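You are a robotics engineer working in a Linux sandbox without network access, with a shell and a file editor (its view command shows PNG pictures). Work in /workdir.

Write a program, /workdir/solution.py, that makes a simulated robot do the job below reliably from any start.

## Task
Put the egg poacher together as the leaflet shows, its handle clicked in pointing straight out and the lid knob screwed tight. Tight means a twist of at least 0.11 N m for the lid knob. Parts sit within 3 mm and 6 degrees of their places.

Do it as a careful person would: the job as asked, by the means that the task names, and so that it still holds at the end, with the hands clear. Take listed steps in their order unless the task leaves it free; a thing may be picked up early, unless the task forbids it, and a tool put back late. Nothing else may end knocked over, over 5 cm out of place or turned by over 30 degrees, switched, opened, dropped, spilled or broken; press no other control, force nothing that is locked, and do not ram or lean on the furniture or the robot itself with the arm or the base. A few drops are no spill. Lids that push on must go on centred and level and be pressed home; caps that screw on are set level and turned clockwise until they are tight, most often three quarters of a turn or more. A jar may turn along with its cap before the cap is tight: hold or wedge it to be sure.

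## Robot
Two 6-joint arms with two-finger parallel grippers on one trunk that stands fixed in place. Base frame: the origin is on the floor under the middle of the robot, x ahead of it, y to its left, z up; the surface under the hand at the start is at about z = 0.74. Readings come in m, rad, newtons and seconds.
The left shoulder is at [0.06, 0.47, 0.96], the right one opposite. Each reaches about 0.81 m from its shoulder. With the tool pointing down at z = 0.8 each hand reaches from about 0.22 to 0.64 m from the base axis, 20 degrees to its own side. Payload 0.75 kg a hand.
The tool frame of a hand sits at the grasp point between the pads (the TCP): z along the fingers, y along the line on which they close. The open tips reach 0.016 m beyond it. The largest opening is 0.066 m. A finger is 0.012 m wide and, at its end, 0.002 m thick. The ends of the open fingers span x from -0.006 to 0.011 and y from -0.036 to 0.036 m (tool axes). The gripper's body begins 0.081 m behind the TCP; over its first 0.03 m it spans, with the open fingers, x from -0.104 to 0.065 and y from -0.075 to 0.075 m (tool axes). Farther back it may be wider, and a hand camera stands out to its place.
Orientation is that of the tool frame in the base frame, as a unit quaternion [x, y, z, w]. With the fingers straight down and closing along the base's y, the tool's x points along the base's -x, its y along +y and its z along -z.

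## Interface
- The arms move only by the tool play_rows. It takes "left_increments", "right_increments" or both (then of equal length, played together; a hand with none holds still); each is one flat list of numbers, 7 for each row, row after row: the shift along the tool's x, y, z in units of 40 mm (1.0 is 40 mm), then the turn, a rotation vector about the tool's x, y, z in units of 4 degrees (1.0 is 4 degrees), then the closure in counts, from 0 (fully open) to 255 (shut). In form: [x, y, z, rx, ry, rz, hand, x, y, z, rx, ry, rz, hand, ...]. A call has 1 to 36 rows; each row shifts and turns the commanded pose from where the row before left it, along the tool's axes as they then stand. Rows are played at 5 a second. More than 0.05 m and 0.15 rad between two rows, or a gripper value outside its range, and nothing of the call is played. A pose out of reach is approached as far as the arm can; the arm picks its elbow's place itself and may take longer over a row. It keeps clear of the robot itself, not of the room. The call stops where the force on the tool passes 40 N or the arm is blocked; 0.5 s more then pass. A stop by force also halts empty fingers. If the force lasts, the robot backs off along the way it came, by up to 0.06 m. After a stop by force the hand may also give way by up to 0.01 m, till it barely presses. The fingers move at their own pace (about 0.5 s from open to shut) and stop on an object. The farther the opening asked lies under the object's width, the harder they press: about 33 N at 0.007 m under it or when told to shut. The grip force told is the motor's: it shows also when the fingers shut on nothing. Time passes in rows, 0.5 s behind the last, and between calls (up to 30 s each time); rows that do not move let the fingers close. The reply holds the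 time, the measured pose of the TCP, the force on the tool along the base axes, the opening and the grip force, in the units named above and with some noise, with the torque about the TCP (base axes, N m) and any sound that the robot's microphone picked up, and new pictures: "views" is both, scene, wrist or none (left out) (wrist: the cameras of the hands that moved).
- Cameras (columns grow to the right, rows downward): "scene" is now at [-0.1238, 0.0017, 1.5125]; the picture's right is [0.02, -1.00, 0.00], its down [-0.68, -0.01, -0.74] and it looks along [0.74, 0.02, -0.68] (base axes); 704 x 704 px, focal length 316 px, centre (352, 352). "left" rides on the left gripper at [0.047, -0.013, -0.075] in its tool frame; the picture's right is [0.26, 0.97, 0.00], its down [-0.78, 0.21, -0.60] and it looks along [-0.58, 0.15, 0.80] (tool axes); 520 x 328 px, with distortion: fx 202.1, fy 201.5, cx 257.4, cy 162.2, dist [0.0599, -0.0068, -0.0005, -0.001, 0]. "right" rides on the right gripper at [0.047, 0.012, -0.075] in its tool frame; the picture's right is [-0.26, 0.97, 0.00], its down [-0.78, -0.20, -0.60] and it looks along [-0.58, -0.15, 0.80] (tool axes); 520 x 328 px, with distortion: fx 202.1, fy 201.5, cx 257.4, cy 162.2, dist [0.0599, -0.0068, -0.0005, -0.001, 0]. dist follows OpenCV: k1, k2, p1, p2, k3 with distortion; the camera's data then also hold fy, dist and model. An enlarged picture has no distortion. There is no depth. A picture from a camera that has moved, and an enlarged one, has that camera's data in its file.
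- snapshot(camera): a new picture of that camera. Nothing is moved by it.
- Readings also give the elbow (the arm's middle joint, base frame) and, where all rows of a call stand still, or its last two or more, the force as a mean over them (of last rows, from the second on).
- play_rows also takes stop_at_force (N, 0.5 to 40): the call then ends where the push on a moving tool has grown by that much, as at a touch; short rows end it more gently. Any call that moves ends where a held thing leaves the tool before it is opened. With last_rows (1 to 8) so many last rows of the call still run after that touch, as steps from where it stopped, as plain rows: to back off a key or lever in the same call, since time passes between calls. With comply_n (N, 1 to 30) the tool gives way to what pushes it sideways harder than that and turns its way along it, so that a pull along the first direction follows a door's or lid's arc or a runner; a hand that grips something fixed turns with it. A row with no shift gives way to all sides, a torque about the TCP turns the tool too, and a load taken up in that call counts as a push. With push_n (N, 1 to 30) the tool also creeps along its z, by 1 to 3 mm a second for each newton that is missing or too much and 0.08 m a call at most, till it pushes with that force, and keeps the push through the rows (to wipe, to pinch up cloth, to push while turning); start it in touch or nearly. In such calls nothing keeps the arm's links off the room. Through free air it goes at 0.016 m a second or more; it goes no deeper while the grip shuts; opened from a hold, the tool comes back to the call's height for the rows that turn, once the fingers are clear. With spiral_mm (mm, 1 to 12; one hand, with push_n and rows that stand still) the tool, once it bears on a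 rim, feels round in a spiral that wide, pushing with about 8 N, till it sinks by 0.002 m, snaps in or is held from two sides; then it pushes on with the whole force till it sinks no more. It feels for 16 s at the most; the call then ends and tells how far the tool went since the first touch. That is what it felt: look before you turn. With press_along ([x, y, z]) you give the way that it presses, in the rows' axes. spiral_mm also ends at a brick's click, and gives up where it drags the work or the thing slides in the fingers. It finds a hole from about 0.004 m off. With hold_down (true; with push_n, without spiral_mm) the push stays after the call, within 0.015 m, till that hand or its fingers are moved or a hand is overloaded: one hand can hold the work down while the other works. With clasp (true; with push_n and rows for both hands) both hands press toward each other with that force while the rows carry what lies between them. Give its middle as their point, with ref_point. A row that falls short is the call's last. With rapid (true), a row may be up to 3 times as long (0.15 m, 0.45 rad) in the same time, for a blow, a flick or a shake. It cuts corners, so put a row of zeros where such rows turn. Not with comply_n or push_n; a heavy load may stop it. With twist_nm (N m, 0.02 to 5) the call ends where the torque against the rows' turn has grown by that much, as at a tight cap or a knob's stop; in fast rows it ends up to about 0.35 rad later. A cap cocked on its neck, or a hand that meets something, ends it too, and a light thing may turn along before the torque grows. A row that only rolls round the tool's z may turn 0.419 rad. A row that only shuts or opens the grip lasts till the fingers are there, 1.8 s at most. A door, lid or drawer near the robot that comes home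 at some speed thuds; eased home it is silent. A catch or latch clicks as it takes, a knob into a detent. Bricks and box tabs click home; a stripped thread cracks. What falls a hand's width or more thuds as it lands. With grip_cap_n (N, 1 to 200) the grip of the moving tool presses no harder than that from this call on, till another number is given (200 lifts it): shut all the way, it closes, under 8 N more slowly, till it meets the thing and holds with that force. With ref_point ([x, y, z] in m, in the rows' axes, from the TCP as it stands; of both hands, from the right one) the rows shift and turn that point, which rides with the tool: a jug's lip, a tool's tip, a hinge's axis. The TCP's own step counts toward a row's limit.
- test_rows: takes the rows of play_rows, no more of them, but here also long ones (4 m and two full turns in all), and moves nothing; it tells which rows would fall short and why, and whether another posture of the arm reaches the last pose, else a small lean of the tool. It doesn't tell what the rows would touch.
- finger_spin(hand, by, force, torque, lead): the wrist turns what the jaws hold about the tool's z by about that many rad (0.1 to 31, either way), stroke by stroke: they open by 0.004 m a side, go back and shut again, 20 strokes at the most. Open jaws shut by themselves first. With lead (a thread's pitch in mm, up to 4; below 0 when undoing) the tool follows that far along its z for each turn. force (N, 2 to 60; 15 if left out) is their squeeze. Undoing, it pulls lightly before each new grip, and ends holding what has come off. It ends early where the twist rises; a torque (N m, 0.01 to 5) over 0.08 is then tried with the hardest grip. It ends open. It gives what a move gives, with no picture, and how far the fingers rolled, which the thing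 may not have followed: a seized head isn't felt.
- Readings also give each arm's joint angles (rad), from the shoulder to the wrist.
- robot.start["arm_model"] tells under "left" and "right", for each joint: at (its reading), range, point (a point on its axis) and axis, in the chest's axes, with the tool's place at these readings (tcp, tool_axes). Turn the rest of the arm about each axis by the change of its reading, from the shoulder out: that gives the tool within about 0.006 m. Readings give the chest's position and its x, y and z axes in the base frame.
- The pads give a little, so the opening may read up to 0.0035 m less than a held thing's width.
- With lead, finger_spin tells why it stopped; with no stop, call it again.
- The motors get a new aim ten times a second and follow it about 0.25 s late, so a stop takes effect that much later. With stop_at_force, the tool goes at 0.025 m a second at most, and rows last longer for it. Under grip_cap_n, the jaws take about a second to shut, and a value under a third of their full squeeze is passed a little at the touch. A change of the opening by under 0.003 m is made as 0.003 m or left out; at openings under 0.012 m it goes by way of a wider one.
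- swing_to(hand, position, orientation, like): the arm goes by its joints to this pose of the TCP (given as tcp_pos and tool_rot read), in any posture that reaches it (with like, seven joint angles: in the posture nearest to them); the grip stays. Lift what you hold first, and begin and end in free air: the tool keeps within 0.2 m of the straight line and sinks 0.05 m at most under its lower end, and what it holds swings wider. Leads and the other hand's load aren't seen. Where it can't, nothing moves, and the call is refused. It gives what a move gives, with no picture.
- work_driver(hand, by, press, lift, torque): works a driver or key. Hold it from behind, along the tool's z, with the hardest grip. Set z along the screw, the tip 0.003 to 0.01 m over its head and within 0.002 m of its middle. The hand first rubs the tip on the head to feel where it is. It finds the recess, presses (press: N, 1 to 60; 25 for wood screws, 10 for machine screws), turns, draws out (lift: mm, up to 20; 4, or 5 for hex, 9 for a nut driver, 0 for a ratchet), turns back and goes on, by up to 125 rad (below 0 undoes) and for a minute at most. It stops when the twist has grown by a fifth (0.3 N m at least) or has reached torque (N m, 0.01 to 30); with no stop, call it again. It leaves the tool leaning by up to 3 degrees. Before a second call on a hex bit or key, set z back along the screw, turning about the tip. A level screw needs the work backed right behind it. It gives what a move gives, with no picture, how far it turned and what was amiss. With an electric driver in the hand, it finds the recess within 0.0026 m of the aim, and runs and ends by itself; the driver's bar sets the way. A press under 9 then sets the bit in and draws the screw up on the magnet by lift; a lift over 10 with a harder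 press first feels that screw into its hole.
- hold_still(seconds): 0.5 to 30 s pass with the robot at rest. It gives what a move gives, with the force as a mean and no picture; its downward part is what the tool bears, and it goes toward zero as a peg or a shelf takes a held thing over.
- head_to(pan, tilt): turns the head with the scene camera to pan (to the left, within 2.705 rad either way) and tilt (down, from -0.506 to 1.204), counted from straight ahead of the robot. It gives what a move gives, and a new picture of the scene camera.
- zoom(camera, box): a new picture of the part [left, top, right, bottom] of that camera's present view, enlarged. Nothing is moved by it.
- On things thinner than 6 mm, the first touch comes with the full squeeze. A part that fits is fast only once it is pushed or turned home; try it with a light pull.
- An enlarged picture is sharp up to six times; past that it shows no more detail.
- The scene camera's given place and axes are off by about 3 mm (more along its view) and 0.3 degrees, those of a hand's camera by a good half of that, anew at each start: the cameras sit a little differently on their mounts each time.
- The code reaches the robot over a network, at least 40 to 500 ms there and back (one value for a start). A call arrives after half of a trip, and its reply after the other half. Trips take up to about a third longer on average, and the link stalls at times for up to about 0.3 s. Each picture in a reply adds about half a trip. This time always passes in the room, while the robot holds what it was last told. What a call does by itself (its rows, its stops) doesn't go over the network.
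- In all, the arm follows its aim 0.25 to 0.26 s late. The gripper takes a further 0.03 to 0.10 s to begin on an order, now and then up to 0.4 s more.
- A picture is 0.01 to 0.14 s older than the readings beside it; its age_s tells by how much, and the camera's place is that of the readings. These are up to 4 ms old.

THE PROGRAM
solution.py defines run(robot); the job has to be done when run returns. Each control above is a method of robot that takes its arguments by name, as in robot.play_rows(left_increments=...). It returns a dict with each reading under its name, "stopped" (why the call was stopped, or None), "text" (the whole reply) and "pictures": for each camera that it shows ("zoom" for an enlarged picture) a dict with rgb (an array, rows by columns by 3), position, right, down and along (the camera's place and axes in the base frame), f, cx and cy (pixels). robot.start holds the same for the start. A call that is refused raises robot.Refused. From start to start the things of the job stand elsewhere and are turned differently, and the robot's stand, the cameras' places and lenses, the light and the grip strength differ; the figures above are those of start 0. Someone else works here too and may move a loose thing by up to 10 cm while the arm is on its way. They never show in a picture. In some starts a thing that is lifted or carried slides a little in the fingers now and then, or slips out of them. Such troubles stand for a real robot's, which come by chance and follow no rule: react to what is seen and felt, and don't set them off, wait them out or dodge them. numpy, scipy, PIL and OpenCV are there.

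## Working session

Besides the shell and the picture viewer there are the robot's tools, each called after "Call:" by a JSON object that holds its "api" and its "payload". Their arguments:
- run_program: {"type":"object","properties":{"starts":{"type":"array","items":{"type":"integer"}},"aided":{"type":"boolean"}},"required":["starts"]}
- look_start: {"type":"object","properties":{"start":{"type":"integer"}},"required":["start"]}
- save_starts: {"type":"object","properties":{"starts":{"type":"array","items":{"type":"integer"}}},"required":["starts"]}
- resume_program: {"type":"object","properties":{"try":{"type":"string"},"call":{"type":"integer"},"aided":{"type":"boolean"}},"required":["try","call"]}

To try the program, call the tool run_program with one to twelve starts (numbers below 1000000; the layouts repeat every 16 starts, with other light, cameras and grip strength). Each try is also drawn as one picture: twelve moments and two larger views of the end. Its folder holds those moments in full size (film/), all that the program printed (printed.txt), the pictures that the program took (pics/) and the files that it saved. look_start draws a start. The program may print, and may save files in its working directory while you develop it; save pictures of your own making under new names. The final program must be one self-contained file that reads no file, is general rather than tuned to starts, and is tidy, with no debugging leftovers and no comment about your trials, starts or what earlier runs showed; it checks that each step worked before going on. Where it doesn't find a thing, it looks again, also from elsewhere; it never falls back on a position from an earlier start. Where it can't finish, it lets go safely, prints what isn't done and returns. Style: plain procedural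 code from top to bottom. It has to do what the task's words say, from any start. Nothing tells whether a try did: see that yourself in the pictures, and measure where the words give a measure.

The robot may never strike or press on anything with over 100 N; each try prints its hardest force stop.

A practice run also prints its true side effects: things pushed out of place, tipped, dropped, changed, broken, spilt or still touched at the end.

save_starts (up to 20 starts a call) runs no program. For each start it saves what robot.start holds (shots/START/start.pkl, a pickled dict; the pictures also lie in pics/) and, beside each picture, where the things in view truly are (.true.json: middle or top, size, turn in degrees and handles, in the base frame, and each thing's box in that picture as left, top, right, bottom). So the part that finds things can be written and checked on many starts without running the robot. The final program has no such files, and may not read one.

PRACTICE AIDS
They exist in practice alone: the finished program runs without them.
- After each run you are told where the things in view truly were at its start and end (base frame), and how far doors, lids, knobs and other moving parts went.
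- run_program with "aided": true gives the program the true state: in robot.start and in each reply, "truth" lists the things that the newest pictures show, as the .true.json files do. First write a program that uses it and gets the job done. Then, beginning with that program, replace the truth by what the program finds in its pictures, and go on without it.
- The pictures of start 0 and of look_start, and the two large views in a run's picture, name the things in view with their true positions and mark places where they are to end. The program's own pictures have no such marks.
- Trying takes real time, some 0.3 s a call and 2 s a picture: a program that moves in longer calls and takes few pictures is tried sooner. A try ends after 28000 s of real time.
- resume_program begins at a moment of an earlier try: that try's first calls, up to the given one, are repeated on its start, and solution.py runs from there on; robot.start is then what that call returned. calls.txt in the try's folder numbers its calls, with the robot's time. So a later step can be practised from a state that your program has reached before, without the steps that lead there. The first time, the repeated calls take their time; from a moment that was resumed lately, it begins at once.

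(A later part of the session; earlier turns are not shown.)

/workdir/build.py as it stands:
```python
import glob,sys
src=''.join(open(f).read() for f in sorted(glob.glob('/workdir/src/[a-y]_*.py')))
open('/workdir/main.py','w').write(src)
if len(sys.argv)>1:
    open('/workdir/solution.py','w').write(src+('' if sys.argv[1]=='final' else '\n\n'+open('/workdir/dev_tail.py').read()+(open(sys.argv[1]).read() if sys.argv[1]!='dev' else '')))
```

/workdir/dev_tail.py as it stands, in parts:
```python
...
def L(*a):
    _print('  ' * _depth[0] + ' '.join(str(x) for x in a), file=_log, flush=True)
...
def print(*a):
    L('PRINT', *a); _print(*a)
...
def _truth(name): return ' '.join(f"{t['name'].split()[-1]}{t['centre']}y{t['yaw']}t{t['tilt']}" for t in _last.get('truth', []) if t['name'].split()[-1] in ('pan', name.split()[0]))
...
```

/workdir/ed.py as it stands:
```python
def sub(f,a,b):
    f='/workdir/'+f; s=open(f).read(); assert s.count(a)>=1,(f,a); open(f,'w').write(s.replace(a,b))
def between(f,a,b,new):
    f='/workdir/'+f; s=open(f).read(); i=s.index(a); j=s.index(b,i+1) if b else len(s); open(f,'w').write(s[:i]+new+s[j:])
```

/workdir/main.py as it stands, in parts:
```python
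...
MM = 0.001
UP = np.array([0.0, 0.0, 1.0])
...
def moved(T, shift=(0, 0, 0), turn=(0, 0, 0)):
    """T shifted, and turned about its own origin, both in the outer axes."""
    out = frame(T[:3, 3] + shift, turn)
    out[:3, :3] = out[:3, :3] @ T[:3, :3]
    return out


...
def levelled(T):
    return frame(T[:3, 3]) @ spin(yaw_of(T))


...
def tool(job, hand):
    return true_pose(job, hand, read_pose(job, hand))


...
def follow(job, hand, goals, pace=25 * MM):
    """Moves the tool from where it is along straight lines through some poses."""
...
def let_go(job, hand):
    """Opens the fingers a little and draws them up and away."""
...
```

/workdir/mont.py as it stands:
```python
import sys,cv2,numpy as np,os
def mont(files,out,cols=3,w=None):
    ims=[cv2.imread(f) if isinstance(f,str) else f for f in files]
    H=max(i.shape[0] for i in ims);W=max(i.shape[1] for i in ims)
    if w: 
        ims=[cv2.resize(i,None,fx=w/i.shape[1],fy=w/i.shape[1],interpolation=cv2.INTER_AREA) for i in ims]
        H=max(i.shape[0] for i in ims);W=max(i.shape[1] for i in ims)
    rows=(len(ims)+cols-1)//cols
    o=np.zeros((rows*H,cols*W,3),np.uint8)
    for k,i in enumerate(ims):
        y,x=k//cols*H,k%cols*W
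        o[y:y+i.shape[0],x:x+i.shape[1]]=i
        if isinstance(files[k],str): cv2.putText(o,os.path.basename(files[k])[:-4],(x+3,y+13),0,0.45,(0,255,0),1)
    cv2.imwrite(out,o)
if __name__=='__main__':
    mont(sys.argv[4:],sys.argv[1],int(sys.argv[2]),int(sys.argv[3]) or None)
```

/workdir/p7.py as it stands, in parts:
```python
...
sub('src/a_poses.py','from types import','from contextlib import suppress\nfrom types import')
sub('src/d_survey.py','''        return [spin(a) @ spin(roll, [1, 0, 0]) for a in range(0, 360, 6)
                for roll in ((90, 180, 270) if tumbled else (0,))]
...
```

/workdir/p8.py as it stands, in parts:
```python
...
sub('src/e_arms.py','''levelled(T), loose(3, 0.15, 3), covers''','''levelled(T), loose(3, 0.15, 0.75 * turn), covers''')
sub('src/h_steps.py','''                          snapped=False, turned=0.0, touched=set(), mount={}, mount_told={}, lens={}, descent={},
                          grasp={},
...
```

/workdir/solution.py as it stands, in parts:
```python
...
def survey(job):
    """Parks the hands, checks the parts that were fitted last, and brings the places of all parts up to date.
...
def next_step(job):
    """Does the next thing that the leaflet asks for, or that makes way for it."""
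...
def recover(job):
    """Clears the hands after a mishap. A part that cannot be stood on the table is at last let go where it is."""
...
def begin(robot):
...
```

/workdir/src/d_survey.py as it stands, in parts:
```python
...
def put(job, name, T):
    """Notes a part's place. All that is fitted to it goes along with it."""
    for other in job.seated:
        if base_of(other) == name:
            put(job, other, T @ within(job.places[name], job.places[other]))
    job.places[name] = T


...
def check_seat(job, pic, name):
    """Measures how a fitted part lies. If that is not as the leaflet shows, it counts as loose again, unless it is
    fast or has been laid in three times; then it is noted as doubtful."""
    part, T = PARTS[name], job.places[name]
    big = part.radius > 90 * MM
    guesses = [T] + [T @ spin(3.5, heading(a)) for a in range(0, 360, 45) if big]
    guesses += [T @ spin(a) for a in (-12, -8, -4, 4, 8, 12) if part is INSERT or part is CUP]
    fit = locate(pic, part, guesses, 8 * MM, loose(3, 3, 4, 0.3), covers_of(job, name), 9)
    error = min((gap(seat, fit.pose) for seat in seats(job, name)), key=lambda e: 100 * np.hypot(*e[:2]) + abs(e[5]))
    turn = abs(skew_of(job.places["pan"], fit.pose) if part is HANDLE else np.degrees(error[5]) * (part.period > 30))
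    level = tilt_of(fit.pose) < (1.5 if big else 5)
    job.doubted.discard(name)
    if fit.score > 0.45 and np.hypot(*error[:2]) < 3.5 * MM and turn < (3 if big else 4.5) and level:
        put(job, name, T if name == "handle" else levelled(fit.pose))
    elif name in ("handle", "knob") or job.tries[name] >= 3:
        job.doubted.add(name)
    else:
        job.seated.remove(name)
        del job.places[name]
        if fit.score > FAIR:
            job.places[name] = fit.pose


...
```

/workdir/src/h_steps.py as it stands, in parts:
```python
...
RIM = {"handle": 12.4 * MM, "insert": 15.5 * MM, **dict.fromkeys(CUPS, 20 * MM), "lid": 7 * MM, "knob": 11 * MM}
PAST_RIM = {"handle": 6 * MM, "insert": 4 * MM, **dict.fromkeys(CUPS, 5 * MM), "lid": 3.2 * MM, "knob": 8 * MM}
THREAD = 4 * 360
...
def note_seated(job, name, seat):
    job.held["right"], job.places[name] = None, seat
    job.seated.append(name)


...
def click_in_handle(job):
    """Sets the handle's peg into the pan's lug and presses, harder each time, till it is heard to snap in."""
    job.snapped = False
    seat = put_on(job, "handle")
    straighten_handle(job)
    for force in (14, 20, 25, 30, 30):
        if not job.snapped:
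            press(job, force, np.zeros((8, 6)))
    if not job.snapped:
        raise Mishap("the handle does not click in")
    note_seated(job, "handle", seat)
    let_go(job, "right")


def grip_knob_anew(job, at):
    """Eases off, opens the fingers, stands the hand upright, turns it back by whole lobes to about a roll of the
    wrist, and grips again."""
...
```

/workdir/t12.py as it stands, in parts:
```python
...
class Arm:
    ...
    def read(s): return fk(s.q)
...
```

View /tmp/m.png

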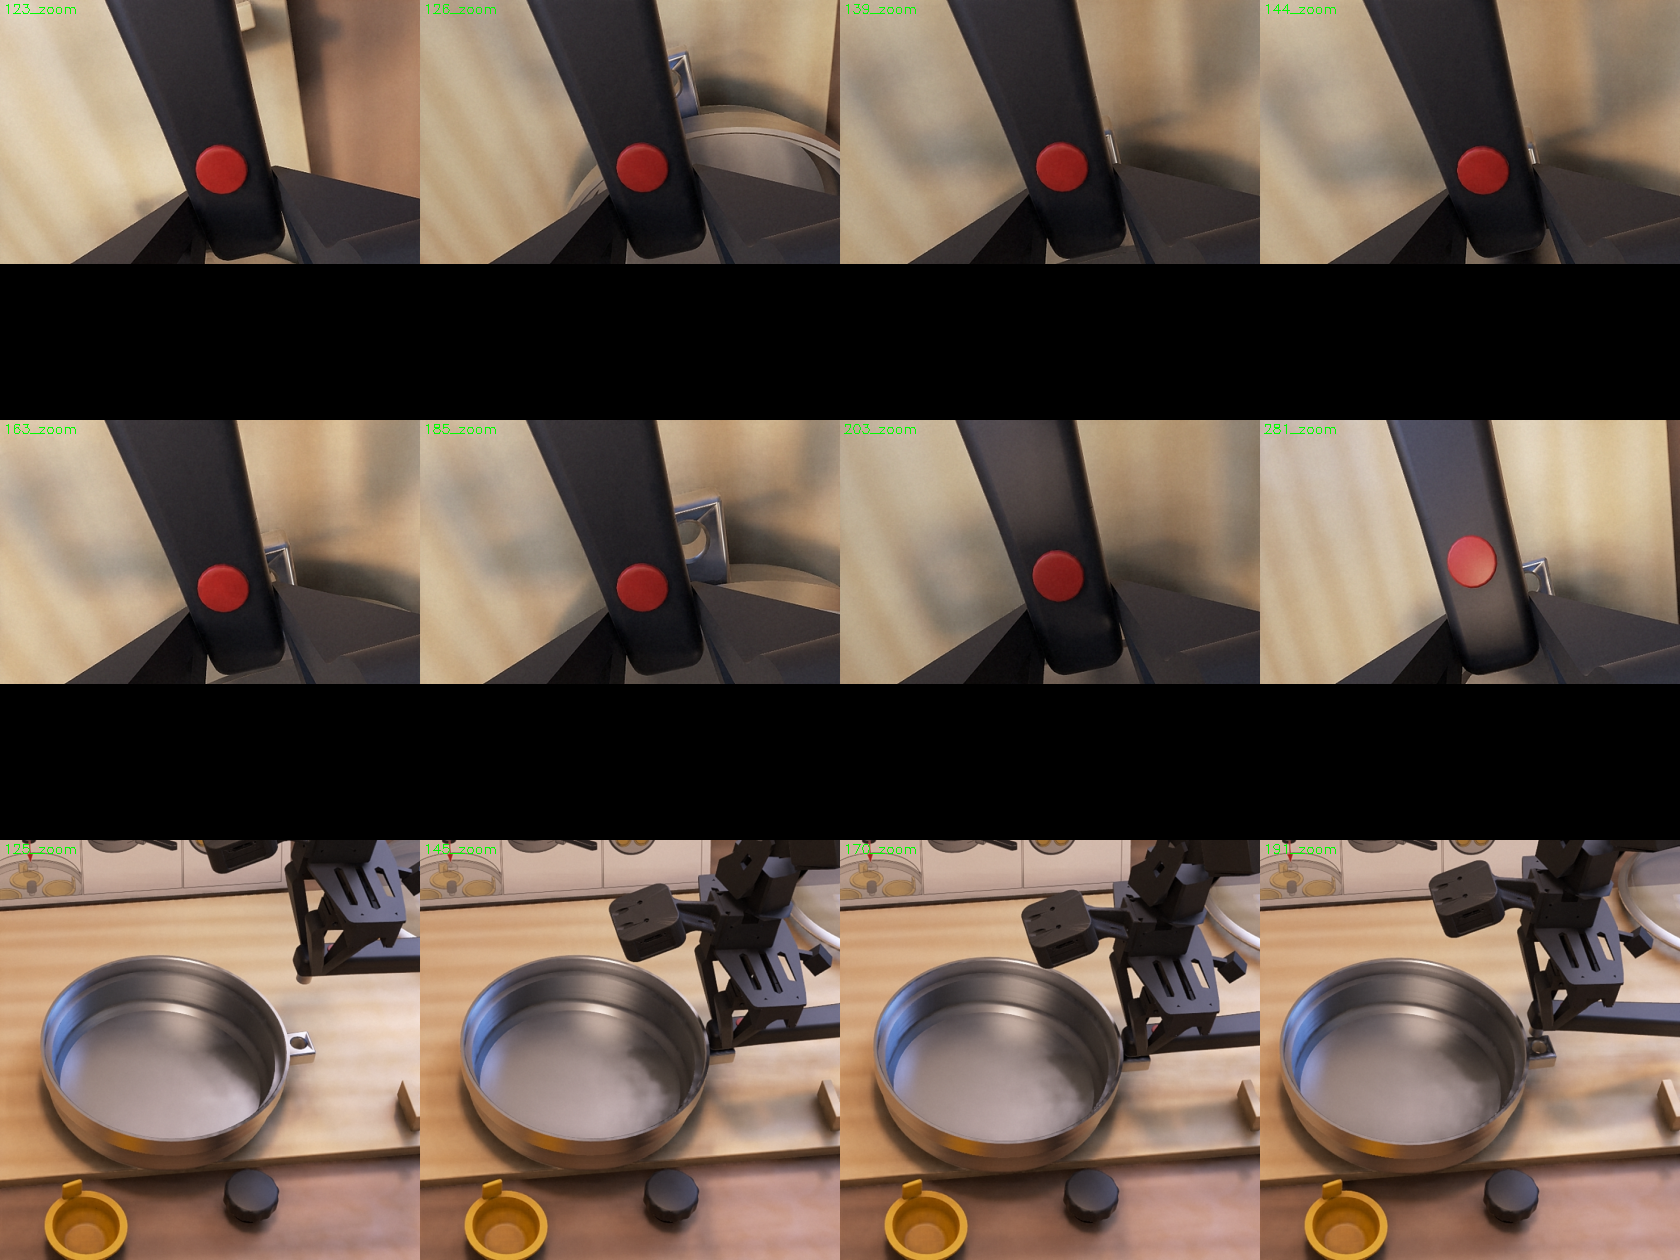

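```bash
cd /workdir
for r in runs/030_start* runs/027_start*; do echo -n "${r#runs/} "; awk '/> click_in_handle/{f=1} /STATE/{f=0} f' $r/log.txt | grep -E "off seat|push_n" | sed -E "s/.*off seat (True|False) \[ *([-0-9.]+) +([-0-9.]+) +([-0-9.]+) .*/\1(\2,\3,z\4)/; s/.*-> \[ *[-0-9.]+ +[-0-9.]+ +([-0-9.]+) *\].*'push_n': ([0-9]+)(.*)/P\2@\1\3/; s/, 'press_along': \[[^]]*\]//; s/(P[0-9]+@[0-9.]+).*(spiral_mm).*/\1S/; s/(P[0-9]+@[0-9.]+).*heard: snap.*/\1!/; s/(P[0-9]+@[0-9.]+)\}.*/\1/" | tr '\n' ' ' | cut -c1-260; echo; done; cat x7.py
```

```text
030_start10 False(-0.8,-0.7,z14.1) P7@820.3 False(-0.6,-1.7,z15.) P7@808.S True(3.3,-0.6,z2.7) P14@807.6 P20@806.7! 

030_start12 False(0.5,-0.,z16.) P7@818.2 False(0.5,-0.,z16.1) P7@806.2S True(5.1,4.6,z4.) P14@805.7 P20@804.8! 

030_start14 True(-0.5,-0.1,z3.3) True(-0.5,-0.1,z3.3) True(-0.5,-0.1,z3.3) P14@808.6 P20@808.3 P25@807.1! 

030_start19 True(0.9,-0.8,z0.2) True(0.9,-0.8,z0.2) True(0.9,-0.8,z0.2) P14@808.7 P20@807.9! 

030_start3 False(1.4,-0.1,z12.5) P7@809.3 True(0.6,-0.2,z2.9) True(0.6,-0.2,z2.9) P14@808.8 P20@807.8! 

030_start4 True(-1.1,3.3,z2.3) True(-1.1,3.3,z2.3) True(-1.1,3.3,z2.3) P14@809.3 P20@808.4! 

030_start5 False(1.3,-1.1,z10.5) P7@809.5 True(0.9,-1.1,z1.1) True(0.9,-1.1,z1.1) P14@809.4 P20@808.3! 

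030_start9 True(-0.1,1.5,z2.2) True(-0.1,1.5,z2.2) True(-0.1,1.5,z2.2) P14@808.8 P20@807.8! 

027_start28 False(-1.4,-0.,z13.7) P6@806.9S True(-0.8,2.5,z2.3) P14@806.7 P20@805.8! 

027_start29 True(0.1,0.4,z4.3) True(0.1,0.4,z4.3) P14@809.3 P20@808.2! 

027_start30 False(2.6,1.,z13.1) P6@812.7S True(2.1,0.6,z3.3) P14@811.3! 

027_start31 True(0.1,0.,z3.5) True(0.1,0.,z3.5) P14@811.4 P20@811.2 P25@809.6! 

027_start36 False(0.5,-0.1,z13.7) P6@809.9S True(0.9,-0.5,z4.) P14@809.6 P20@809.7 P25@809.1 P30@806.! 

027_start37 True(-1.1,0.8,z3.) True(-1.1,0.8,z3.) P14@807.9 P20@806.6! 

027_start38 True(-0.3,0.3,z2.5) True(-0.3,0.3,z2.5) P14@810.6 P20@810.2 P25@808.! 

027_start39 False(0.5,2.5,z11.4) P6@808.S True(-4.,-3.1,z0.9) P14@808. P20@806.6! 

027_start40 True(-0.5,0.6,z2.9) True(-0.5,0.6,z2.9) P14@806.7 P20@805.9! 

027_start41 False(0.3,0.2,z14.8) P6@811.9S True(0.4,-0.6,z3.8) P14@811.4 P20@810.6! 

027_start42 False(0.4,0.3,z12.6) P6@809.3S True(-2.1,4.,z0.6) P14@808.7 P20@808.6 P25@807.! 

027_start43 False(-0.4,1.3,z14.4) P6@814.1S True(-4.1,-2.4,z3.) P14@813.6 P20@813.4 P25@812.3! 


_straighten = straighten_handle
def straighten_handle(job):
    k = int(abs(job.scene['position'][0]) * 1e4) % 3
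    L('UPSET', (-9, 9, 0)[k])
    if k < 2: play(job, 'right', roll((-9, 9)[k], 6))
    _straighten(job)
def _run(robot):
    job = begin(robot)
    for _ in range(20):
        try:
            survey(job)
            if job.seated: break
            next_step(job)
        except Mishap as m:
            print(m); recover(job)
    L('TRUTH1', _truth('handle'))
```

```bash
cd /workdir; cat > x8.py <<'EOF'

_is_in = is_in
def is_in(job, seat):
    r = _is_in(job, seat)
    if not r:
        job.robot.snapshot(camera='scene'); L('TRUTH', _truth('handle'))
    return r
def _run(robot):
    job = begin(robot)
    for _ in range(12):
        try:
            survey(job)
            if job.seated: break
            next_step(job)
        except Mishap as m:
            print(m); recover(job)
    L('TRUTH1', _truth('handle'))
EOF
python3 - <<'EOF'
s=open('/workdir/x8.py').read().replace("job.robot.snapshot(camera='scene'); ","")
open('/workdir/x8.py','w').write(s)
EOF
python3 build.py x8.py
```

```text
(no output)
```

Call:
{"api": "run_program", "payload": {"starts": [60,49], "aided": true}}

```text
start 60: the program ran to its end; ended at 404 s after 274 calls; force stops 1, the hardest at 40 N; side effects: none; picture: runs/033_start60/film.png
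truly, at the start (base frame, m): poacher insert middle [0.636, 0.251, 0.766], turned 127.0 degrees; poaching cup middle [0.346, 0.03, 0.762], turned -173.0 degrees; poaching cup middle [0.328, 0.199, 0.762], turned -153.0 degrees; poaching cup middle [0.332, -0.077, 0.762], turned 16.0 degrees; poaching cup middle [0.436, 0.152, 0.774], turned 23.0 degrees; glass poacher lid middle [0.679, -0.492, 0.782], turned 41.0 degrees; lid knob middle [0.452, -0.183, 0.766], turned -90.0 degrees; pan handle middle [0.425, -0.388, 0.775], turned -90.0 degrees; beech pastry board middle [0.55, -0.12, 0.756], turned -90.0 degrees; poacher pan middle [0.59, -0.088, 0.781], turned -90.0 degrees; leaflet middle [0.82, -0.12, 0.873], turned -90.0 degrees
truly, at the end (base frame, m): poacher insert middle [0.636, 0.251, 0.766], turned 127.0 degrees; poaching cup middle [0.346, 0.03, 0.762], turned -173.0 degrees; poaching cup middle [0.328, 0.199, 0.762], turned -153.0 degrees; poaching cup middle [0.332, -0.077, 0.762], turned 16.0 degrees; poaching cup middle [0.436, 0.152, 0.774], turned 23.0 degrees; glass poacher lid middle [0.679, -0.492, 0.782], turned 41.0 degrees; lid knob middle [0.372, -0.272, 0.754], turned -96.0 degrees; pan handle middle [0.483, -0.33, 0.791], turned -84.0 degrees; pepper pot middle [0.305, -0.805, 0.773], turned -90.0 degrees; salt pot middle [0.305, -0.885, 0.773], turned -90.0 degrees
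the handle does not go into its seat

start 49: the program ran to its end; ended at 179 s after 127 calls; force stops 0; side effects: none; picture: runs/033_start49/film.png
truly, at the start (base frame, m): poacher insert middle [0.677, 0.305, 0.766], turned -167.0 degrees; poaching cup middle [0.354, 0.308, 0.762], turned -5.0 degrees; poaching cup middle [0.33, 0.213, 0.762], turned 139.0 degrees; poaching cup middle [0.34, 0.013, 0.762], turned 58.0 degrees; poaching cup middle [0.413, -0.203, 0.774], turned -12.0 degrees; glass poacher lid middle [0.602, -0.476, 0.785], turned 57.0 degrees; lid knob middle [0.335, -0.083, 0.754], turned -163.0 degrees; pan handle middle [0.425, -0.338, 0.775], turned -90.0 degrees; beech pastry board middle [0.55, -0.07, 0.756], turned -90.0 degrees; poacher pan middle [0.59, -0.038, 0.781], turned -90.0 degrees
truly, at the end (base frame, m): poacher insert middle [0.677, 0.305, 0.766], turned -167.0 degrees; poaching cup middle [0.354, 0.308, 0.762], turned -5.0 degrees; poaching cup middle [0.33, 0.213, 0.762], turned 139.0 degrees; poaching cup middle [0.34, 0.013, 0.762], turned 58.0 degrees; poaching cup middle [0.346, -0.234, 0.762], turned -29.0 degrees; glass poacher lid middle [0.602, -0.476, 0.785], turned 57.0 degrees; lid knob middle [0.335, -0.083, 0.754], turned -163.0 degrees; pan handle middle [0.49, -0.326, 0.791], turned -89.0 degrees; pepper pot middle [0.305, -0.755, 0.773], turned -90.0 degrees; salt pot middle [0.305, -0.835, 0.773], turned -90.0 degrees
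```

```bash
cd /workdir; r=runs/033_start60; awk '/> click_in_handle/{f=1} /clear_hands/{if(f) exit} f' $r/log.txt | grep -E "off seat|push_n|TRUTH|miss|see_|load_|limit|short" | sed -E "s/ +/ /g; s/, 'press_along': \[[^]]*\]//; s/play r n[0-9]+ d\[[^]]*\] g255//; s/M\[[^]]*\]//" | cut -c1-215 | head -42
```

```text
 d/019_see_pan score 0.76 [ 465.7 -164.3 748.7] yaw -84.1 ax [0. 0.] moved [-12.9 -4.4 -2.8] [0. 0. 1.3] lean [-3.5 2. ]
 d/020_see_pan score 0.77 [ 466.8 -161.6 746.2] yaw -83.6 ax [0. 0.] moved [ 1.2 2.8 -2.5] [0. 0. 0.5] lean [-3.7 1.9]
 d/021_see_handle score 0.78 [ 425.6 -325.8 758.8] yaw -87.2 ax [0. 0.] moved [-18.6 3. 11.6] [0. 0. 3.2] lean [-3.7 1.9]
 d/022_see_handle score 0.61 [ 425.6 -325.4 759.1] yaw -86.5 ax [0. 0.] moved [-0. 0.4 0.3] [0. 0. 0.8] lean [-3.7 1.9]
 short [ 0.2 -0.4 0.5]
 d/023_load_handle score 0.73 grasp changed [ 0.8 -0.4 0.1] [0. 4.4 0.4]
 d/025_load_handle score 0.74 grasp changed [-0.2 -0.1 0.2] [ 0. -0.2 -0. ]
 short [0.4 0.5 0. ]
 d/026_load_handle score 0.77 grasp changed [ 0.1 0. -0.1] [0.1 0. 0.1]
 off seat False [ 0.3 0.4 16.1 0.7 0.1 -0.1]
 TRUTH handle[0.483, -0.341, 0.797]y-86.0t4 pan[0.47, -0.17, 0.781]y-86.0t0
 #116 t162  -> [ 479.9 -278.6 819.1] yaw 97.6 ax [ 3.5 -1.9] F[-0.2 -0.5 7.1]  op 21.6 {'push_n': 7} 
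 d/027_load_handle score 0.75 grasp changed [-0.1 -0. -0.1] [ 0.1 -0.2 -0. ]
 off seat False [ 0.2 0.2 16.2 0.9 0. -0. ]
 TRUTH handle[0.483, -0.341, 0.797]y-86.0t4 pan[0.47, -0.17, 0.781]y-86.0t0
 #118 t167  -> [ 479.3 -277.6 809.6] yaw 97.9 ax [ 3.4 -1.7] F[-1.3 -0.3 4. ]  op 21.6 {'push_n': 7, 'spiral_mm': 5} stopped in row 6 (right hand): it sank and bears again, or is held from two sides; the commanded p
 d/028_load_handle score 0.74 grasp changed [ 0.5 0.2 -1.2] [ 0.1 1.3 -0.2]
 off seat False [-0.4 0.4 7.9 -0.6 -0.4 0.3]
 TRUTH handle[0.483, -0.341, 0.792]y-87.0t0 pan[0.47, -0.17, 0.781]y-86.0t0
 > miss [ 480. -278.1 768.8] yaw -83.6 ax [0. 0.]
 miss [-5.4 1.9 0. ] handle[0.483, -0.341, 0.792]y-87.0t0 pan[0.47, -0.17, 0.781]y-86.0t0
 d/031_load_handle score 0.74 grasp changed [-0.2 -0. -0.5] [ 0. -0.6 -0. ]
 short [2.8 1.7 4.3]
 d/033_load_handle score 0.75 grasp changed [ 0. 0. -0.1] [ 0. -0.1 -0. ]
 short [ 0.1 -0.7 4.3]
 d/034_load_handle score 0.79 grasp changed [-0. 0.1 0. ] [ 0. -0. -0.1]
 off seat False [ 3.8 -2.7 20.6 0.2 -0. 0.3]
 TRUTH handle[0.487, -0.344, 0.804]y-87.0t1 pan[0.469, -0.17, 0.781]y-86.0t0
 #151 t199  -> [ 483.7 -280.8 821.7] yaw 97.6 ax [ 3.7 -1.9] F[3. 1.3 6.3]  op 21.6 {'push_n': 7} 
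 d/035_load_handle score 0.75 grasp changed [ 0. -0. -0.1] [ 0.1 0.1 -0.1]
 off seat False [ 3.8 -2.6 20.6 0.2 -0.2 0.4]
 TRUTH handle[0.487, -0.344, 0.804]y-87.0t1 pan[0.469, -0.17, 0.781]y-86.0t0
 #153 t213  -> [ 479.1 -275. 809.7] yaw 97.4 ax [ 3.6 -1.6] F[-1.1 0.5 4.5]  op 21.6 {'push_n': 7, 'spiral_mm': 5} stopped in row 6 (right hand): it sank and bears again, or is held from two sides; the commanded pos
 d/036_load_handle score 0.77 grasp changed [-0.1 0.1 -0.2] [-0.1 -0.1 -0.2]
 off seat False [-0.9 3.2 8.8 0.1 -0.2 0.3]
 TRUTH handle[0.482, -0.338, 0.792]y-87.0t0 pan[0.47, -0.168, 0.781]y-85.0t0
 > miss [ 480. -278.1 768.8] yaw -83.6 ax [0. 0.]
 miss [-4.8 0.8 0. ] handle[0.482, -0.338, 0.792]y-87.0t0 pan[0.47, -0.168, 0.781]y-85.0t0
 d/039_load_handle score 0.80 grasp changed [ 0.1 -0.1 0. ] [-0.1 0.1 0.2]
 short [0.5 0.4 4.3]
 d/040_load_handle score 0.76 grasp changed [ 0. -0. 0.2] [0.1 0.2 0. ]
 off seat False [ 3.2 2.6 20.4 0.3 -0. 0.2]
```

```bash
cd /workdir; r=runs/033_start60; grep -B3 -A1 "#.*passed its limit" $r/log.txt | sed -E "s/ +/ /g; s/, 'press_along': \[[^]]*\]//" | cut -c1-230; grep -h "see_pan" $r/log.txt | sed -E "s/ +/ /g" | cut -c1-160; awk '/> click_in_handle/{n++} n==2' $r/log.txt | grep "off seat" | head -3;  python3 mont.py /tmp/m.png 2 780 $r/d/019_see_pan.jpg $r/d/020_see_pan.jpg; for d in runs/027_start* runs/030_start*; do awk '/> click_in_handle/{f=1} f&&/see_pan/{n++; if(n==2){print; exit}}' $d/log.txt | sed -E 's/.*score ([0-9.]+) \[ *[-0-9.]+ +[-0-9.]+ +([0-9.]+) *\].*lean(.*)/\2\3/; s/ +/ /g' | tr '\n' ';'; done
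```

```text
 #268 t394 play r n8 d[0. 0. 0.] g255 -> [ 483.5 -270.4 808.8] yaw 98.7 ax [-1.3 25.8] F[-8.5 -6.8 31.6] M[0.01 0.3 0.01] op 21.8 {'push_n': 30} heard: snap
 > let_go right
 #269 t395 play r n2 d[0. 0. 5.] g255 -> [ 483.8 -271.1 808.5] yaw 98.8 ax [-1.2 25.9] F[-6.5 -6.8 24.3] M[0.09 0.09 0.13] op 21.7 
 #270 t395 play r n4 d[0. 0. 0.] g109 -> [ 482.6 -273.9 799.2] yaw 98.5 ax [-0.5 25.9] F[ 0.8 0.2 -1.6] M[ 0.13 -0.06 -0.01] op 37.7 stopped in row 1 (right hand): the force on the tool passed its limit at 40 N (the readings are f
 #271 t398 play r n10 d[ 5.3 7.1 79.2] g109 -> [ 487. -267.8 874. ] yaw 98.8 ax [-0.8 26.6] F[-0.2 -0.3 -2.9] M[ 0.07 -0.16 0.07] op 37.7 stops so far: 1, the hardest at 40 N
 d/016_see_pan score 0.80 [590.4 -78.1 749.9] yaw -89.6 ax [0. 0.] moved [-7.7 0.3 -3.3] [ 0. 0. -0.3] lean [-2.9 2.6]
 d/017_see_pan score 0.68 [591.6 -78.3 751.3] yaw -89.6 ax [0. 0.] moved [ 1.2 -0.2 1.4] [ 0. 0. -0.] lean [-3.1 2.7]
 d/019_see_pan score 0.76 [ 465.7 -164.3 748.7] yaw -84.1 ax [0. 0.] moved [-12.9 -4.4 -2.8] [0. 0. 1.3] lean [-3.5 2. ]
 d/020_see_pan score 0.77 [ 466.8 -161.6 746.2] yaw -83.6 ax [0. 0.] moved [ 1.2 2.8 -2.5] [0. 0. 0.5] lean [-3.7 1.9]
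 d/053_see_pan score 0.83 [ 469. -154.8 756.9] yaw -86.2 ax [0. 0.] moved [-7.9 -3.6 5.5] [0. 0. 1.3] lean [-3.8 2.5]
 d/054_see_pan score 0.78 [ 469.3 -154.6 757. ] yaw -86.3 ax [0. 0.] moved [0.3 0.3 0.1] [ 0. 0. -0.2] lean [-3.8 2.6]
      off seat True [-0.1  0.9  5.9  0.5 -0.1  0.1]
      off seat True [-0.1  0.9  5.9  0.5 -0.1  0.1]
      off seat True [-0.1  0.9  5.9  0.5 -0.1  0.1]
749.9 [-3.7 2.2];751.8 [ 0.2 -3.3];751.1 [ 2.4 -2.1];752.2 [-1.9 -1.7];749.9 [-1.2 0.5];752.2 [ 0. -0.8];753.3 [ 2.3 -1.8];752.4 [-1.2 1.2];752.6 [-0. -1.5];752. [-0.7 -1.3];752.2 [-1.5 3.7];753.4 [ 1.7 -4.2];752. [-1.6 3.6];746.7 [-2.6 2.2];751.5 [ 2.2 -1.9];754.1 [ 1.3 -1.3];749.1 [ 1.2 -2.1];753.3 [-0.5 1. ];752.5 [ 0.4 -0.8];753.1 [-0.7 -1. ];
```

View /tmp/m.png

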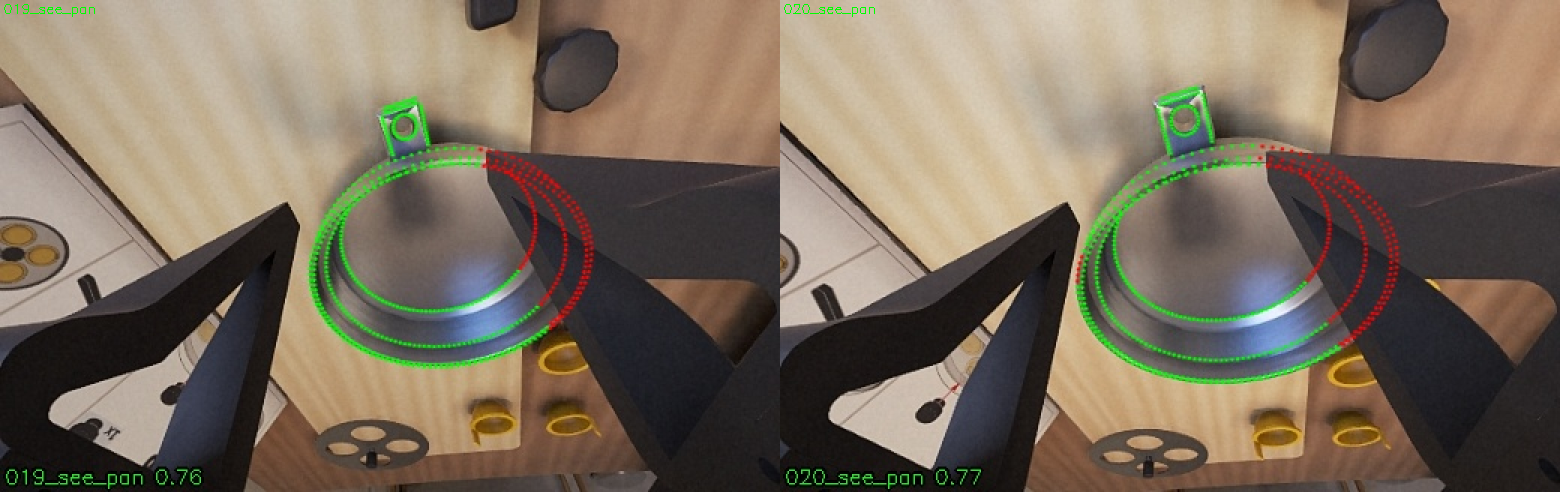

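```bash
cd /workdir; for r in runs/030_start* runs/027_start* runs/033*; do echo -n "${r#runs/} "; grep -A3 "#.*heard: snap" $r/log.txt | grep "#" | sed -E "s/.*-> \[ *[-0-9.]+ +[-0-9.]+ +([-0-9.]+) *\].*F\[ *[-0-9.]+ +[-0-9.]+ +([-0-9.]+) *\].*/z\1 F\2/" | tr '\n' ' '; echo; done; echo knob; for r in runs/027_start*; do awk '/> tighten_knob/{f=1} f' $r/log.txt | grep -B1 -A2 "> let_go" | grep "#" | sed -E "s/.*-> \[ *[-0-9.]+ +[-0-9.]+ +([-0-9.]+) *\].*F\[ *[-0-9.]+ +[-0-9.]+ +([-0-9.]+) *\].*/z\1 F\2/" | tr '\n' ' '; echo; done | head -5
```

```text
030_start10 z806.7 F20.1 z806.7 F13.6 z801. F1. 
030_start12 z804.8 F19.8 z804.7 F14.1 z800.5 F1.7 
030_start14 z807.1 F27.8 z807.2 F20.3 z797.1 F3.1 
030_start19 z807.9 F19.1 z808. F11. z803. F0.6 
030_start3 z807.8 F19.5 z807.9 F12.2 z808. F-0.4 
030_start4 z808.4 F19.8 z808.4 F13.8 z808.6 F-1.3 
030_start5 z808.3 F21.2 z808.4 F13.9 z808.6 F0.6 
030_start9 z807.8 F22.1 z807.9 F13.3 z808.1 F0.3 
027_start28 z805.8 F20.7 z805.7 F14.9 z801.1 F2.9 
027_start29 z808.2 F20.7 z808.3 F12.1 z804.6 F2. 
027_start30 z811.3 F13. z811.5 F6. z811.2 F0.9 
027_start31 z809.6 F25.5 z809.5 F19.5 z800. F3.1 
027_start36 z806. F31.8 z805.9 F23.8 z808.2 F-0.5 
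027_start37 z806.6 F20.5 z806.6 F14.7 z807.1 F0.1 
027_start38 z808. F25.3 z808. F20. z796.4 F1.9 
027_start39 z806.6 F20. z806.6 F14.4 z806.9 F-0.2 
027_start40 z805.9 F20.2 z805.9 F14.3 z801. F2.5 
027_start41 z810.6 F19.7 z810.7 F12.5 z810.8 F-0.5 
027_start42 z807. F26.3 z806.9 F22.1 z795.6 F2.4 
027_start43 z812.3 F27.8 z812.4 F19.8 z801.4 F2.4 
033_start49 z808.5 F27.7 z808.5 F21. z797.4 F2.2 
033_start60 z808.8 F31.6 z808.5 F24.3 z799.2 F-1.6 
knob
z890.2 F2. z890.5 F-3.7 z892. F-1.5 
z890.6 F4.4 z890.7 F-4. z891. F-1.4 
z888.5 F1.5 z888.5 F-5.7 z889.3 F-2.8 
z887.1 F5.7 z887.1 F-2.8 z887.6 F-2.1 
z888.4 F0.5 z888.4 F-4.4 z888.5 F-0.2 
```

```bash
cd /workdir; cat > p9.py <<'EOF'
from ed import *
sub('src/h_steps.py','PAST_RIM = {"handle": 6 * MM,','PAST_RIM = {"handle": 9.5 * MM,')
sub('src/h_steps.py','''    note_seated(job, "handle", seat)
    let_go(job, "right")
''','''    note_seated(job, "handle", seat)
    for _ in range(4):
        if job.now["right_ft_force"][2] > 11:
            follow(job, "right", [moved(tool(job, "right"), 5 * MM * UP)])
    let_go(job, "right")
''')
sub('src/h_steps.py','''and presses, harder each time, till it is heard to snap in."""
''','''and presses, harder each time, till it is heard to snap in.
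    The hand eases off before it lets go."""
''')
between('src/d_survey.py','    job.doubted.discard(name)\n','        job.doubted.add(name)','''    final = name in ("handle", "knob") or job.tries[name] >= 3
    job.doubted.discard(name)
    if fit.score > 0.45 and np.hypot(*error[:2]) < 3.5 * MM and turn < (5 if final else 2 if big else 4) and level:
        put(job, name, T if name == "handle" else levelled(fit.pose))
    elif final:
''')
EOF
python3 p9.py; awk 'length>120' src/*.py; sed -n '/^def check_seat/,/^def clearness/p' src/d_survey.py
cat > x9.py <<'EOF'

_check = check_seat
def check_seat(job, pic, name):
    _check(job, pic, name)
    if name == 'insert': L('TRUTH', _truth('insert'), _truth('handle'))
    if name == 'insert' and name in job.seated and not _last.get('forced'):
        _last['forced'] = True; job.seated.remove(name); job.places[name] = _last['locate'].pose; L('FORCED')
def _run(robot):
    job = begin(robot)
    for _ in range(25):
        try:
            survey(job)
            if 'insert' in job.seated: break
            next_step(job)
        except Mishap as m:
            print(m); recover(job)
EOF
python3 build.py x9.py
```

```text
def check_seat(job, pic, name):
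    """Measures how a fitted part lies. If that is not as the leaflet shows, it counts as loose again, unless it is
    fast or has been laid in three times; then it is noted as doubtful."""
    part, T = PARTS[name], job.places[name]
    big = part.radius > 90 * MM
    guesses = [T] + [T @ spin(3.5, heading(a)) for a in range(0, 360, 45) if big]
    guesses += [T @ spin(a) for a in (-12, -8, -4, 4, 8, 12) if part is INSERT or part is CUP]
    fit = locate(pic, part, guesses, 8 * MM, loose(3, 3, 4, 0.3), covers_of(job, name), 9)
    error = min((gap(seat, fit.pose) for seat in seats(job, name)), key=lambda e: 100 * np.hypot(*e[:2]) + abs(e[5]))
    turn = abs(skew_of(job.places["pan"], fit.pose) if part is HANDLE else np.degrees(error[5]) * (part.period > 30))
    level = tilt_of(fit.pose) < (1.5 if big else 5)
    final = name in ("handle", "knob") or job.tries[name] >= 3
    job.doubted.discard(name)
    if fit.score > 0.45 and np.hypot(*error[:2]) < 3.5 * MM and turn < (5 if final else 2 if big else 4) and level:
        put(job, name, T if name == "handle" else levelled(fit.pose))
    elif final:
        job.doubted.add(name)
    else:
        job.seated.remove(name)
        del job.places[name]
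        if fit.score > FAIR:
            job.places[name] = fit.pose


def clearness(pic, name, T):
```

Call:
{"api": "run_program", "payload": {"starts": [60,49,54,55,57,58], "aided": true}}

```text
start 60: the program ran to its end; ended at 560 s after 419 calls; force stops 0; side effects: none; picture: runs/034_start60/film.png
truly, at the start (base frame, m): poacher insert middle [0.636, 0.251, 0.766], turned 127.0 degrees; poaching cup middle [0.346, 0.03, 0.762], turned -173.0 degrees; poaching cup middle [0.328, 0.199, 0.762], turned -153.0 degrees; poaching cup middle [0.332, -0.077, 0.762], turned 16.0 degrees; poaching cup middle [0.436, 0.152, 0.774], turned 23.0 degrees; glass poacher lid middle [0.679, -0.492, 0.782], turned 41.0 degrees; lid knob middle [0.452, -0.183, 0.766], turned -90.0 degrees; pan handle middle [0.425, -0.388, 0.775], turned -90.0 degrees; beech pastry board middle [0.55, -0.12, 0.756], turned -90.0 degrees; poacher pan middle [0.59, -0.088, 0.781], turned -90.0 degrees; leaflet middle [0.82, -0.12, 0.873], turned -90.0 degrees
truly, at the end (base frame, m): poacher insert middle [0.464, -0.165, 0.808], turned 95.0 degrees; poaching cup middle [0.304, 0.015, 0.762], turned -162.0 degrees; poaching cup middle [0.328, 0.199, 0.762], turned -153.0 degrees; poaching cup middle [0.332, -0.077, 0.762], turned 16.0 degrees; poaching cup middle [0.302, 0.109, 0.762], turned 32.0 degrees; glass poacher lid middle [0.679, -0.492, 0.782], turned 41.0 degrees; lid knob middle [0.321, -0.156, 0.754], turned -95.0 degrees; pan handle middle [0.478, -0.348, 0.791], turned -87.0 degrees; pepper pot middle [0.305, -0.805, 0.773], turned -90.0 degrees; salt pot middle [0.305, -0.885, 0.773], turned -90.0 degrees
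the knob is not where it was

start 49: the program ran to its end; ended at 476 s after 342 calls; force stops 0; side effects: none; picture: runs/034_start49/film.png
truly, at the start (base frame, m): poacher insert middle [0.677, 0.305, 0.766], turned -167.0 degrees; poaching cup middle [0.354, 0.308, 0.762], turned -5.0 degrees; poaching cup middle [0.33, 0.213, 0.762], turned 139.0 degrees; poaching cup middle [0.34, 0.013, 0.762], turned 58.0 degrees; poaching cup middle [0.413, -0.203, 0.774], turned -12.0 degrees; glass poacher lid middle [0.602, -0.476, 0.785], turned 57.0 degrees; lid knob middle [0.335, -0.083, 0.754], turned -163.0 degrees; pan handle middle [0.425, -0.338, 0.775], turned -90.0 degrees; beech pastry board middle [0.55, -0.07, 0.756], turned -90.0 degrees; poacher pan middle [0.59, -0.038, 0.781], turned -90.0 degrees
truly, at the end (base frame, m): poacher insert middle [0.479, -0.144, 0.808], turned -177.0 degrees; poaching cup middle [0.354, 0.308, 0.762], turned -5.0 degrees; poaching cup middle [0.33, 0.213, 0.762], turned 139.0 degrees; poaching cup middle [0.298, 0.002, 0.762], turned 42.0 degrees; poaching cup middle [0.347, -0.234, 0.762], turned -29.0 degrees; glass poacher lid middle [0.602, -0.476, 0.785], turned 57.0 degrees; lid knob middle [0.335, -0.083, 0.754], turned -163.0 degrees; pan handle middle [0.486, -0.327, 0.791], turned -88.0 degrees; pepper pot middle [0.305, -0.755, 0.773], turned -90.0 degrees; salt pot middle [0.305, -0.835, 0.773], turned -90.0 degrees
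the insert is not where it was

start 54: the program ran to its end; ended at 620 s after 421 calls; force stops 0; side effects: none; picture: runs/034_start54/film.png
truly, at the start (base frame, m): poacher insert middle [0.648, 0.272, 0.766], turned 81.0 degrees; poaching cup middle [0.454, 0.36, 0.774], turned -48.0 degrees; poaching cup middle [0.37, 0.204, 0.767], turned 99.0 degrees; poaching cup middle [0.431, -0.176, 0.774], turned -36.0 degrees; poaching cup middle [0.354, -0.058, 0.762], turned -60.0 degrees; glass poacher lid middle [0.644, -0.475, 0.783], turned -117.0 degrees; lid knob middle [0.364, -0.27, 0.754], turned -167.0 degrees; pan handle middle [0.425, -0.338, 0.775], turned -90.0 degrees; beech pastry board middle [0.55, -0.07, 0.756], turned -90.0 degrees; poacher pan middle [0.59, -0.038, 0.781], turned -90.0 degrees
truly, at the end (base frame, m): poacher insert middle [0.481, -0.153, 0.808], turned 92.0 degrees; poaching cup middle [0.454, 0.36, 0.774], turned -47.0 degrees; poaching cup middle [0.37, 0.204, 0.767], turned 100.0 degrees; poaching cup middle [0.33, -0.202, 0.762], turned -43.0 degrees; poaching cup middle [0.34, -0.056, 0.762], turned -43.0 degrees; glass poacher lid middle [0.644, -0.475, 0.783], turned -117.0 degrees; lid knob middle [0.364, -0.27, 0.754], turned -167.0 degrees; pan handle middle [0.485, -0.337, 0.791], turned -89.0 degrees; pepper pot middle [0.305, -0.755, 0.773], turned -90.0 degrees; salt pot middle [0.305, -0.835, 0.773], turned -90.0 degrees

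start 55: the program ran to its end; ended at 551 s after 419 calls; force stops 0; side effects: none; picture: runs/034_start55/film.png
truly, at the start (base frame, m): poacher insert middle [0.586, 0.298, 0.766], turned 97.0 degrees; poaching cup middle [0.396, 0.339, 0.774], turned -175.0 degrees; poaching cup middle [0.432, 0.217, 0.774], turned -180.0 degrees; poaching cup middle [0.343, 0.161, 0.762], turned 88.0 degrees; poaching cup middle [0.418, -0.003, 0.774], turned 94.0 degrees; glass poacher lid middle [0.591, -0.427, 0.785], turned -107.0 degrees; lid knob middle [0.362, -0.153, 0.754], turned 22.0 degrees; pan handle middle [0.425, -0.338, 0.775], turned -90.0 degrees; beech pastry board middle [0.55, -0.07, 0.756], turned -90.0 degrees; poacher pan middle [0.59, -0.038, 0.781], turned -90.0 degrees
truly, at the end (base frame, m): poacher insert middle [0.452, -0.114, 0.808], turned 94.0 degrees; poaching cup middle [0.396, 0.339, 0.774], turned -175.0 degrees; poaching cup middle [0.296, 0.084, 0.762], turned -163.0 degrees; poaching cup middle [0.297, -0.103, 0.762], turned 62.0 degrees; poaching cup middle [0.298, -0.006, 0.762], turned 77.0 degrees; glass poacher lid middle [0.591, -0.427, 0.785], turned -107.0 degrees; lid knob middle [0.323, -0.176, 0.754], turned 29.0 degrees; pan handle middle [0.463, -0.297, 0.791], turned -86.0 degrees; pepper pot middle [0.305, -0.755, 0.773], turned -90.0 degrees; salt pot middle [0.305, -0.835, 0.773], turned -90.0 degrees

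start 57: the program ran to its end; ended at 651 s after 396 calls; force stops 0; side effects: none; picture: runs/034_start57/film.png
truly, at the start (base frame, m): poacher insert middle [0.615, 0.231, 0.766], turned -98.0 degrees; poaching cup middle [0.432, 0.215, 0.774], turned 0.0 degrees; poaching cup middle [0.35, 0.184, 0.762], turned -95.0 degrees; poaching cup middle [0.329, 0.027, 0.762], turned -71.0 degrees; poaching cup middle [0.37, -0.136, 0.767], turned -123.0 degrees; glass poacher lid middle [0.567, -0.479, 0.785], turned -7.0 degrees; lid knob middle [0.342, -0.307, 0.754], turned -106.0 degrees; pan handle middle [0.425, -0.438, 0.775], turned -90.0 degrees; beech pastry board middle [0.55, -0.17, 0.756], turned -90.0 degrees; poacher pan middle [0.59, -0.138, 0.781], turned -90.0 degrees
truly, at the end (base frame, m): poacher insert middle [0.459, -0.122, 0.808], turned -84.0 degrees; poaching cup middle [0.299, -0.063, 0.762], turned 17.0 degrees; poaching cup middle [0.35, 0.184, 0.762], turned -95.0 degrees; poaching cup middle [0.329, 0.027, 0.762], turned -71.0 degrees; poaching cup middle [0.307, -0.16, 0.762], turned -91.0 degrees; glass poacher lid middle [0.567, -0.479, 0.785], turned -7.0 degrees; lid knob middle [0.342, -0.307, 0.754], turned -106.0 degrees; pan handle middle [0.476, -0.306, 0.791], turned -85.0 degrees; pepper pot middle [0.305, -0.855, 0.773], turned -90.0 degrees
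the right hand was stopped: stopped in row 5 (right hand): the held thing left the tool; the commanded pose is now the measured one

start 58: the program ran to its end; ended at 689 s after 437 calls; force stops 0; side effects: none; picture: runs/034_start58/film.png
truly, at the start (base frame, m): poacher insert middle [0.637, 0.258, 0.766], turned -92.0 degrees; poaching cup middle [0.342, 0.28, 0.762], turned 90.0 degrees; poaching cup middle [0.346, -0.018, 0.762], turned -5.0 degrees; poaching cup middle [0.428, 0.176, 0.774], turned -145.0 degrees; poaching cup middle [0.432, -0.029, 0.774], turned -180.0 degrees; glass poacher lid middle [0.696, -0.466, 0.784], turned -95.0 degrees; lid knob middle [0.419, -0.137, 0.766], turned 98.0 degrees; pan handle middle [0.425, -0.387, 0.775], turned -90.0 degrees; beech pastry board middle [0.55, -0.12, 0.756], turned -90.0 degrees; poacher pan middle [0.59, -0.088, 0.781], turned -90.0 degrees
truly, at the end (base frame, m): poacher insert middle [0.503, -0.19, 0.808], turned -92.0 degrees; poaching cup middle [0.342, 0.28, 0.762], turned 90.0 degrees; poaching cup middle [0.35, -0.274, 0.762], turned -33.0 degrees; poaching cup middle [0.301, -0.023, 0.762], turned -151.0 degrees; poaching cup middle [0.309, -0.106, 0.762], turned 162.0 degrees; glass poacher lid middle [0.696, -0.466, 0.783], turned -95.0 degrees; lid knob middle [0.321, -0.192, 0.754], turned 88.0 degrees; pan handle middle [0.487, -0.373, 0.791], turned -94.0 degrees; pepper pot middle [0.305, -0.805, 0.773], turned -90.0 degrees; salt pot middle [0.305, -0.885, 0.773], turned -90.0 degrees
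```

```bash
cd /workdir; for r in runs/034*; do echo -n "${r#runs/} H: "; awk '/> click_in_handle/{f=1} /STATE/{f=0} f' $r/log.txt | grep "off seat" | sed -E "s/.*off seat (True|False) \[ *([-0-9.]+) +([-0-9.]+) +([-0-9.]+) .*/\1 z\4/" | uniq | tr '\n' ' '; echo -n "| "; grep -A7 "#.*heard: snap" $r/log.txt | grep "#" | grep -v " n[0-9][0-9]" | sed -E "s/.*-> \[ *[-0-9.]+ +[-0-9.]+ +([-0-9.]+) *\].*F\[ *[-0-9.]+ +[-0-9.]+ +([-0-9.]+) *\].*/z\1 F\2/" | tr '\n' ' '; echo; echo -n "   I: "; grep -E "sits_insert|FORCED|> miss|> put_on insert" $r/log.txt | sed -E 's/.*score ([0-9.]+) (True|False) \[(.*) ([-0-9.]+) *\]/\2 yaw\4/; s/.*> miss.*/miss/; s/.*put_on.*/PUT/; s/ +/ /g' | tr '\n' ' '; echo; done
```

```text
034_start49 H: True z3.3 | z810.3 F25.6 z810.4 F18.7 z810.5 F11.9 z810.7 F2.7 z810.5 F-1.5 z810.2 F0.3 
   I: PUT PUT True yaw-0.4  FORCED PUT True yaw-0. 
034_start54 H: False z13.2 True z1.7 | z804.7 F25.4 z804.7 F21.7 z804.9 F13.3 z805.1 F8.8 z805.1 F1.6 z804.8 F-0.4 
   I: PUT miss True yaw-0.4  FORCED PUT True yaw0.5 
034_start55 H: True z1.3 | z808.6 F24.5 z808.6 F20.1 z808.6 F12. z808.8 F6.3 z809. F-1.2 z809.2 F0. 
   I: PUT miss True yaw-1.  FORCED PUT True yaw0.4 
034_start57 H: False z12.7 False z12.4 True z3. | z808.2 F27.2 z808.3 F20. z808.4 F10.6 z808.5 F1.7 z807.2 F1.8 
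   I: PUT miss True yaw1.  FORCED PUT miss True yaw0. 
034_start58 H: True z2.4 | z807.7 F21.2 z807.7 F14. z807.8 F4.3 z808. F-2.2 z808.1 F0. 
   I: PUT True yaw0.9  FORCED PUT miss True yaw1.5 
034_start60 H: True z7.7 | z807.8 F20.5 z807.7 F14.7 z807.8 F6.8 z807.9 F-1.6 z807.9 F-0.3 
   I: PUT miss miss True yaw1.4  FORCED PUT True yaw0.5 
```

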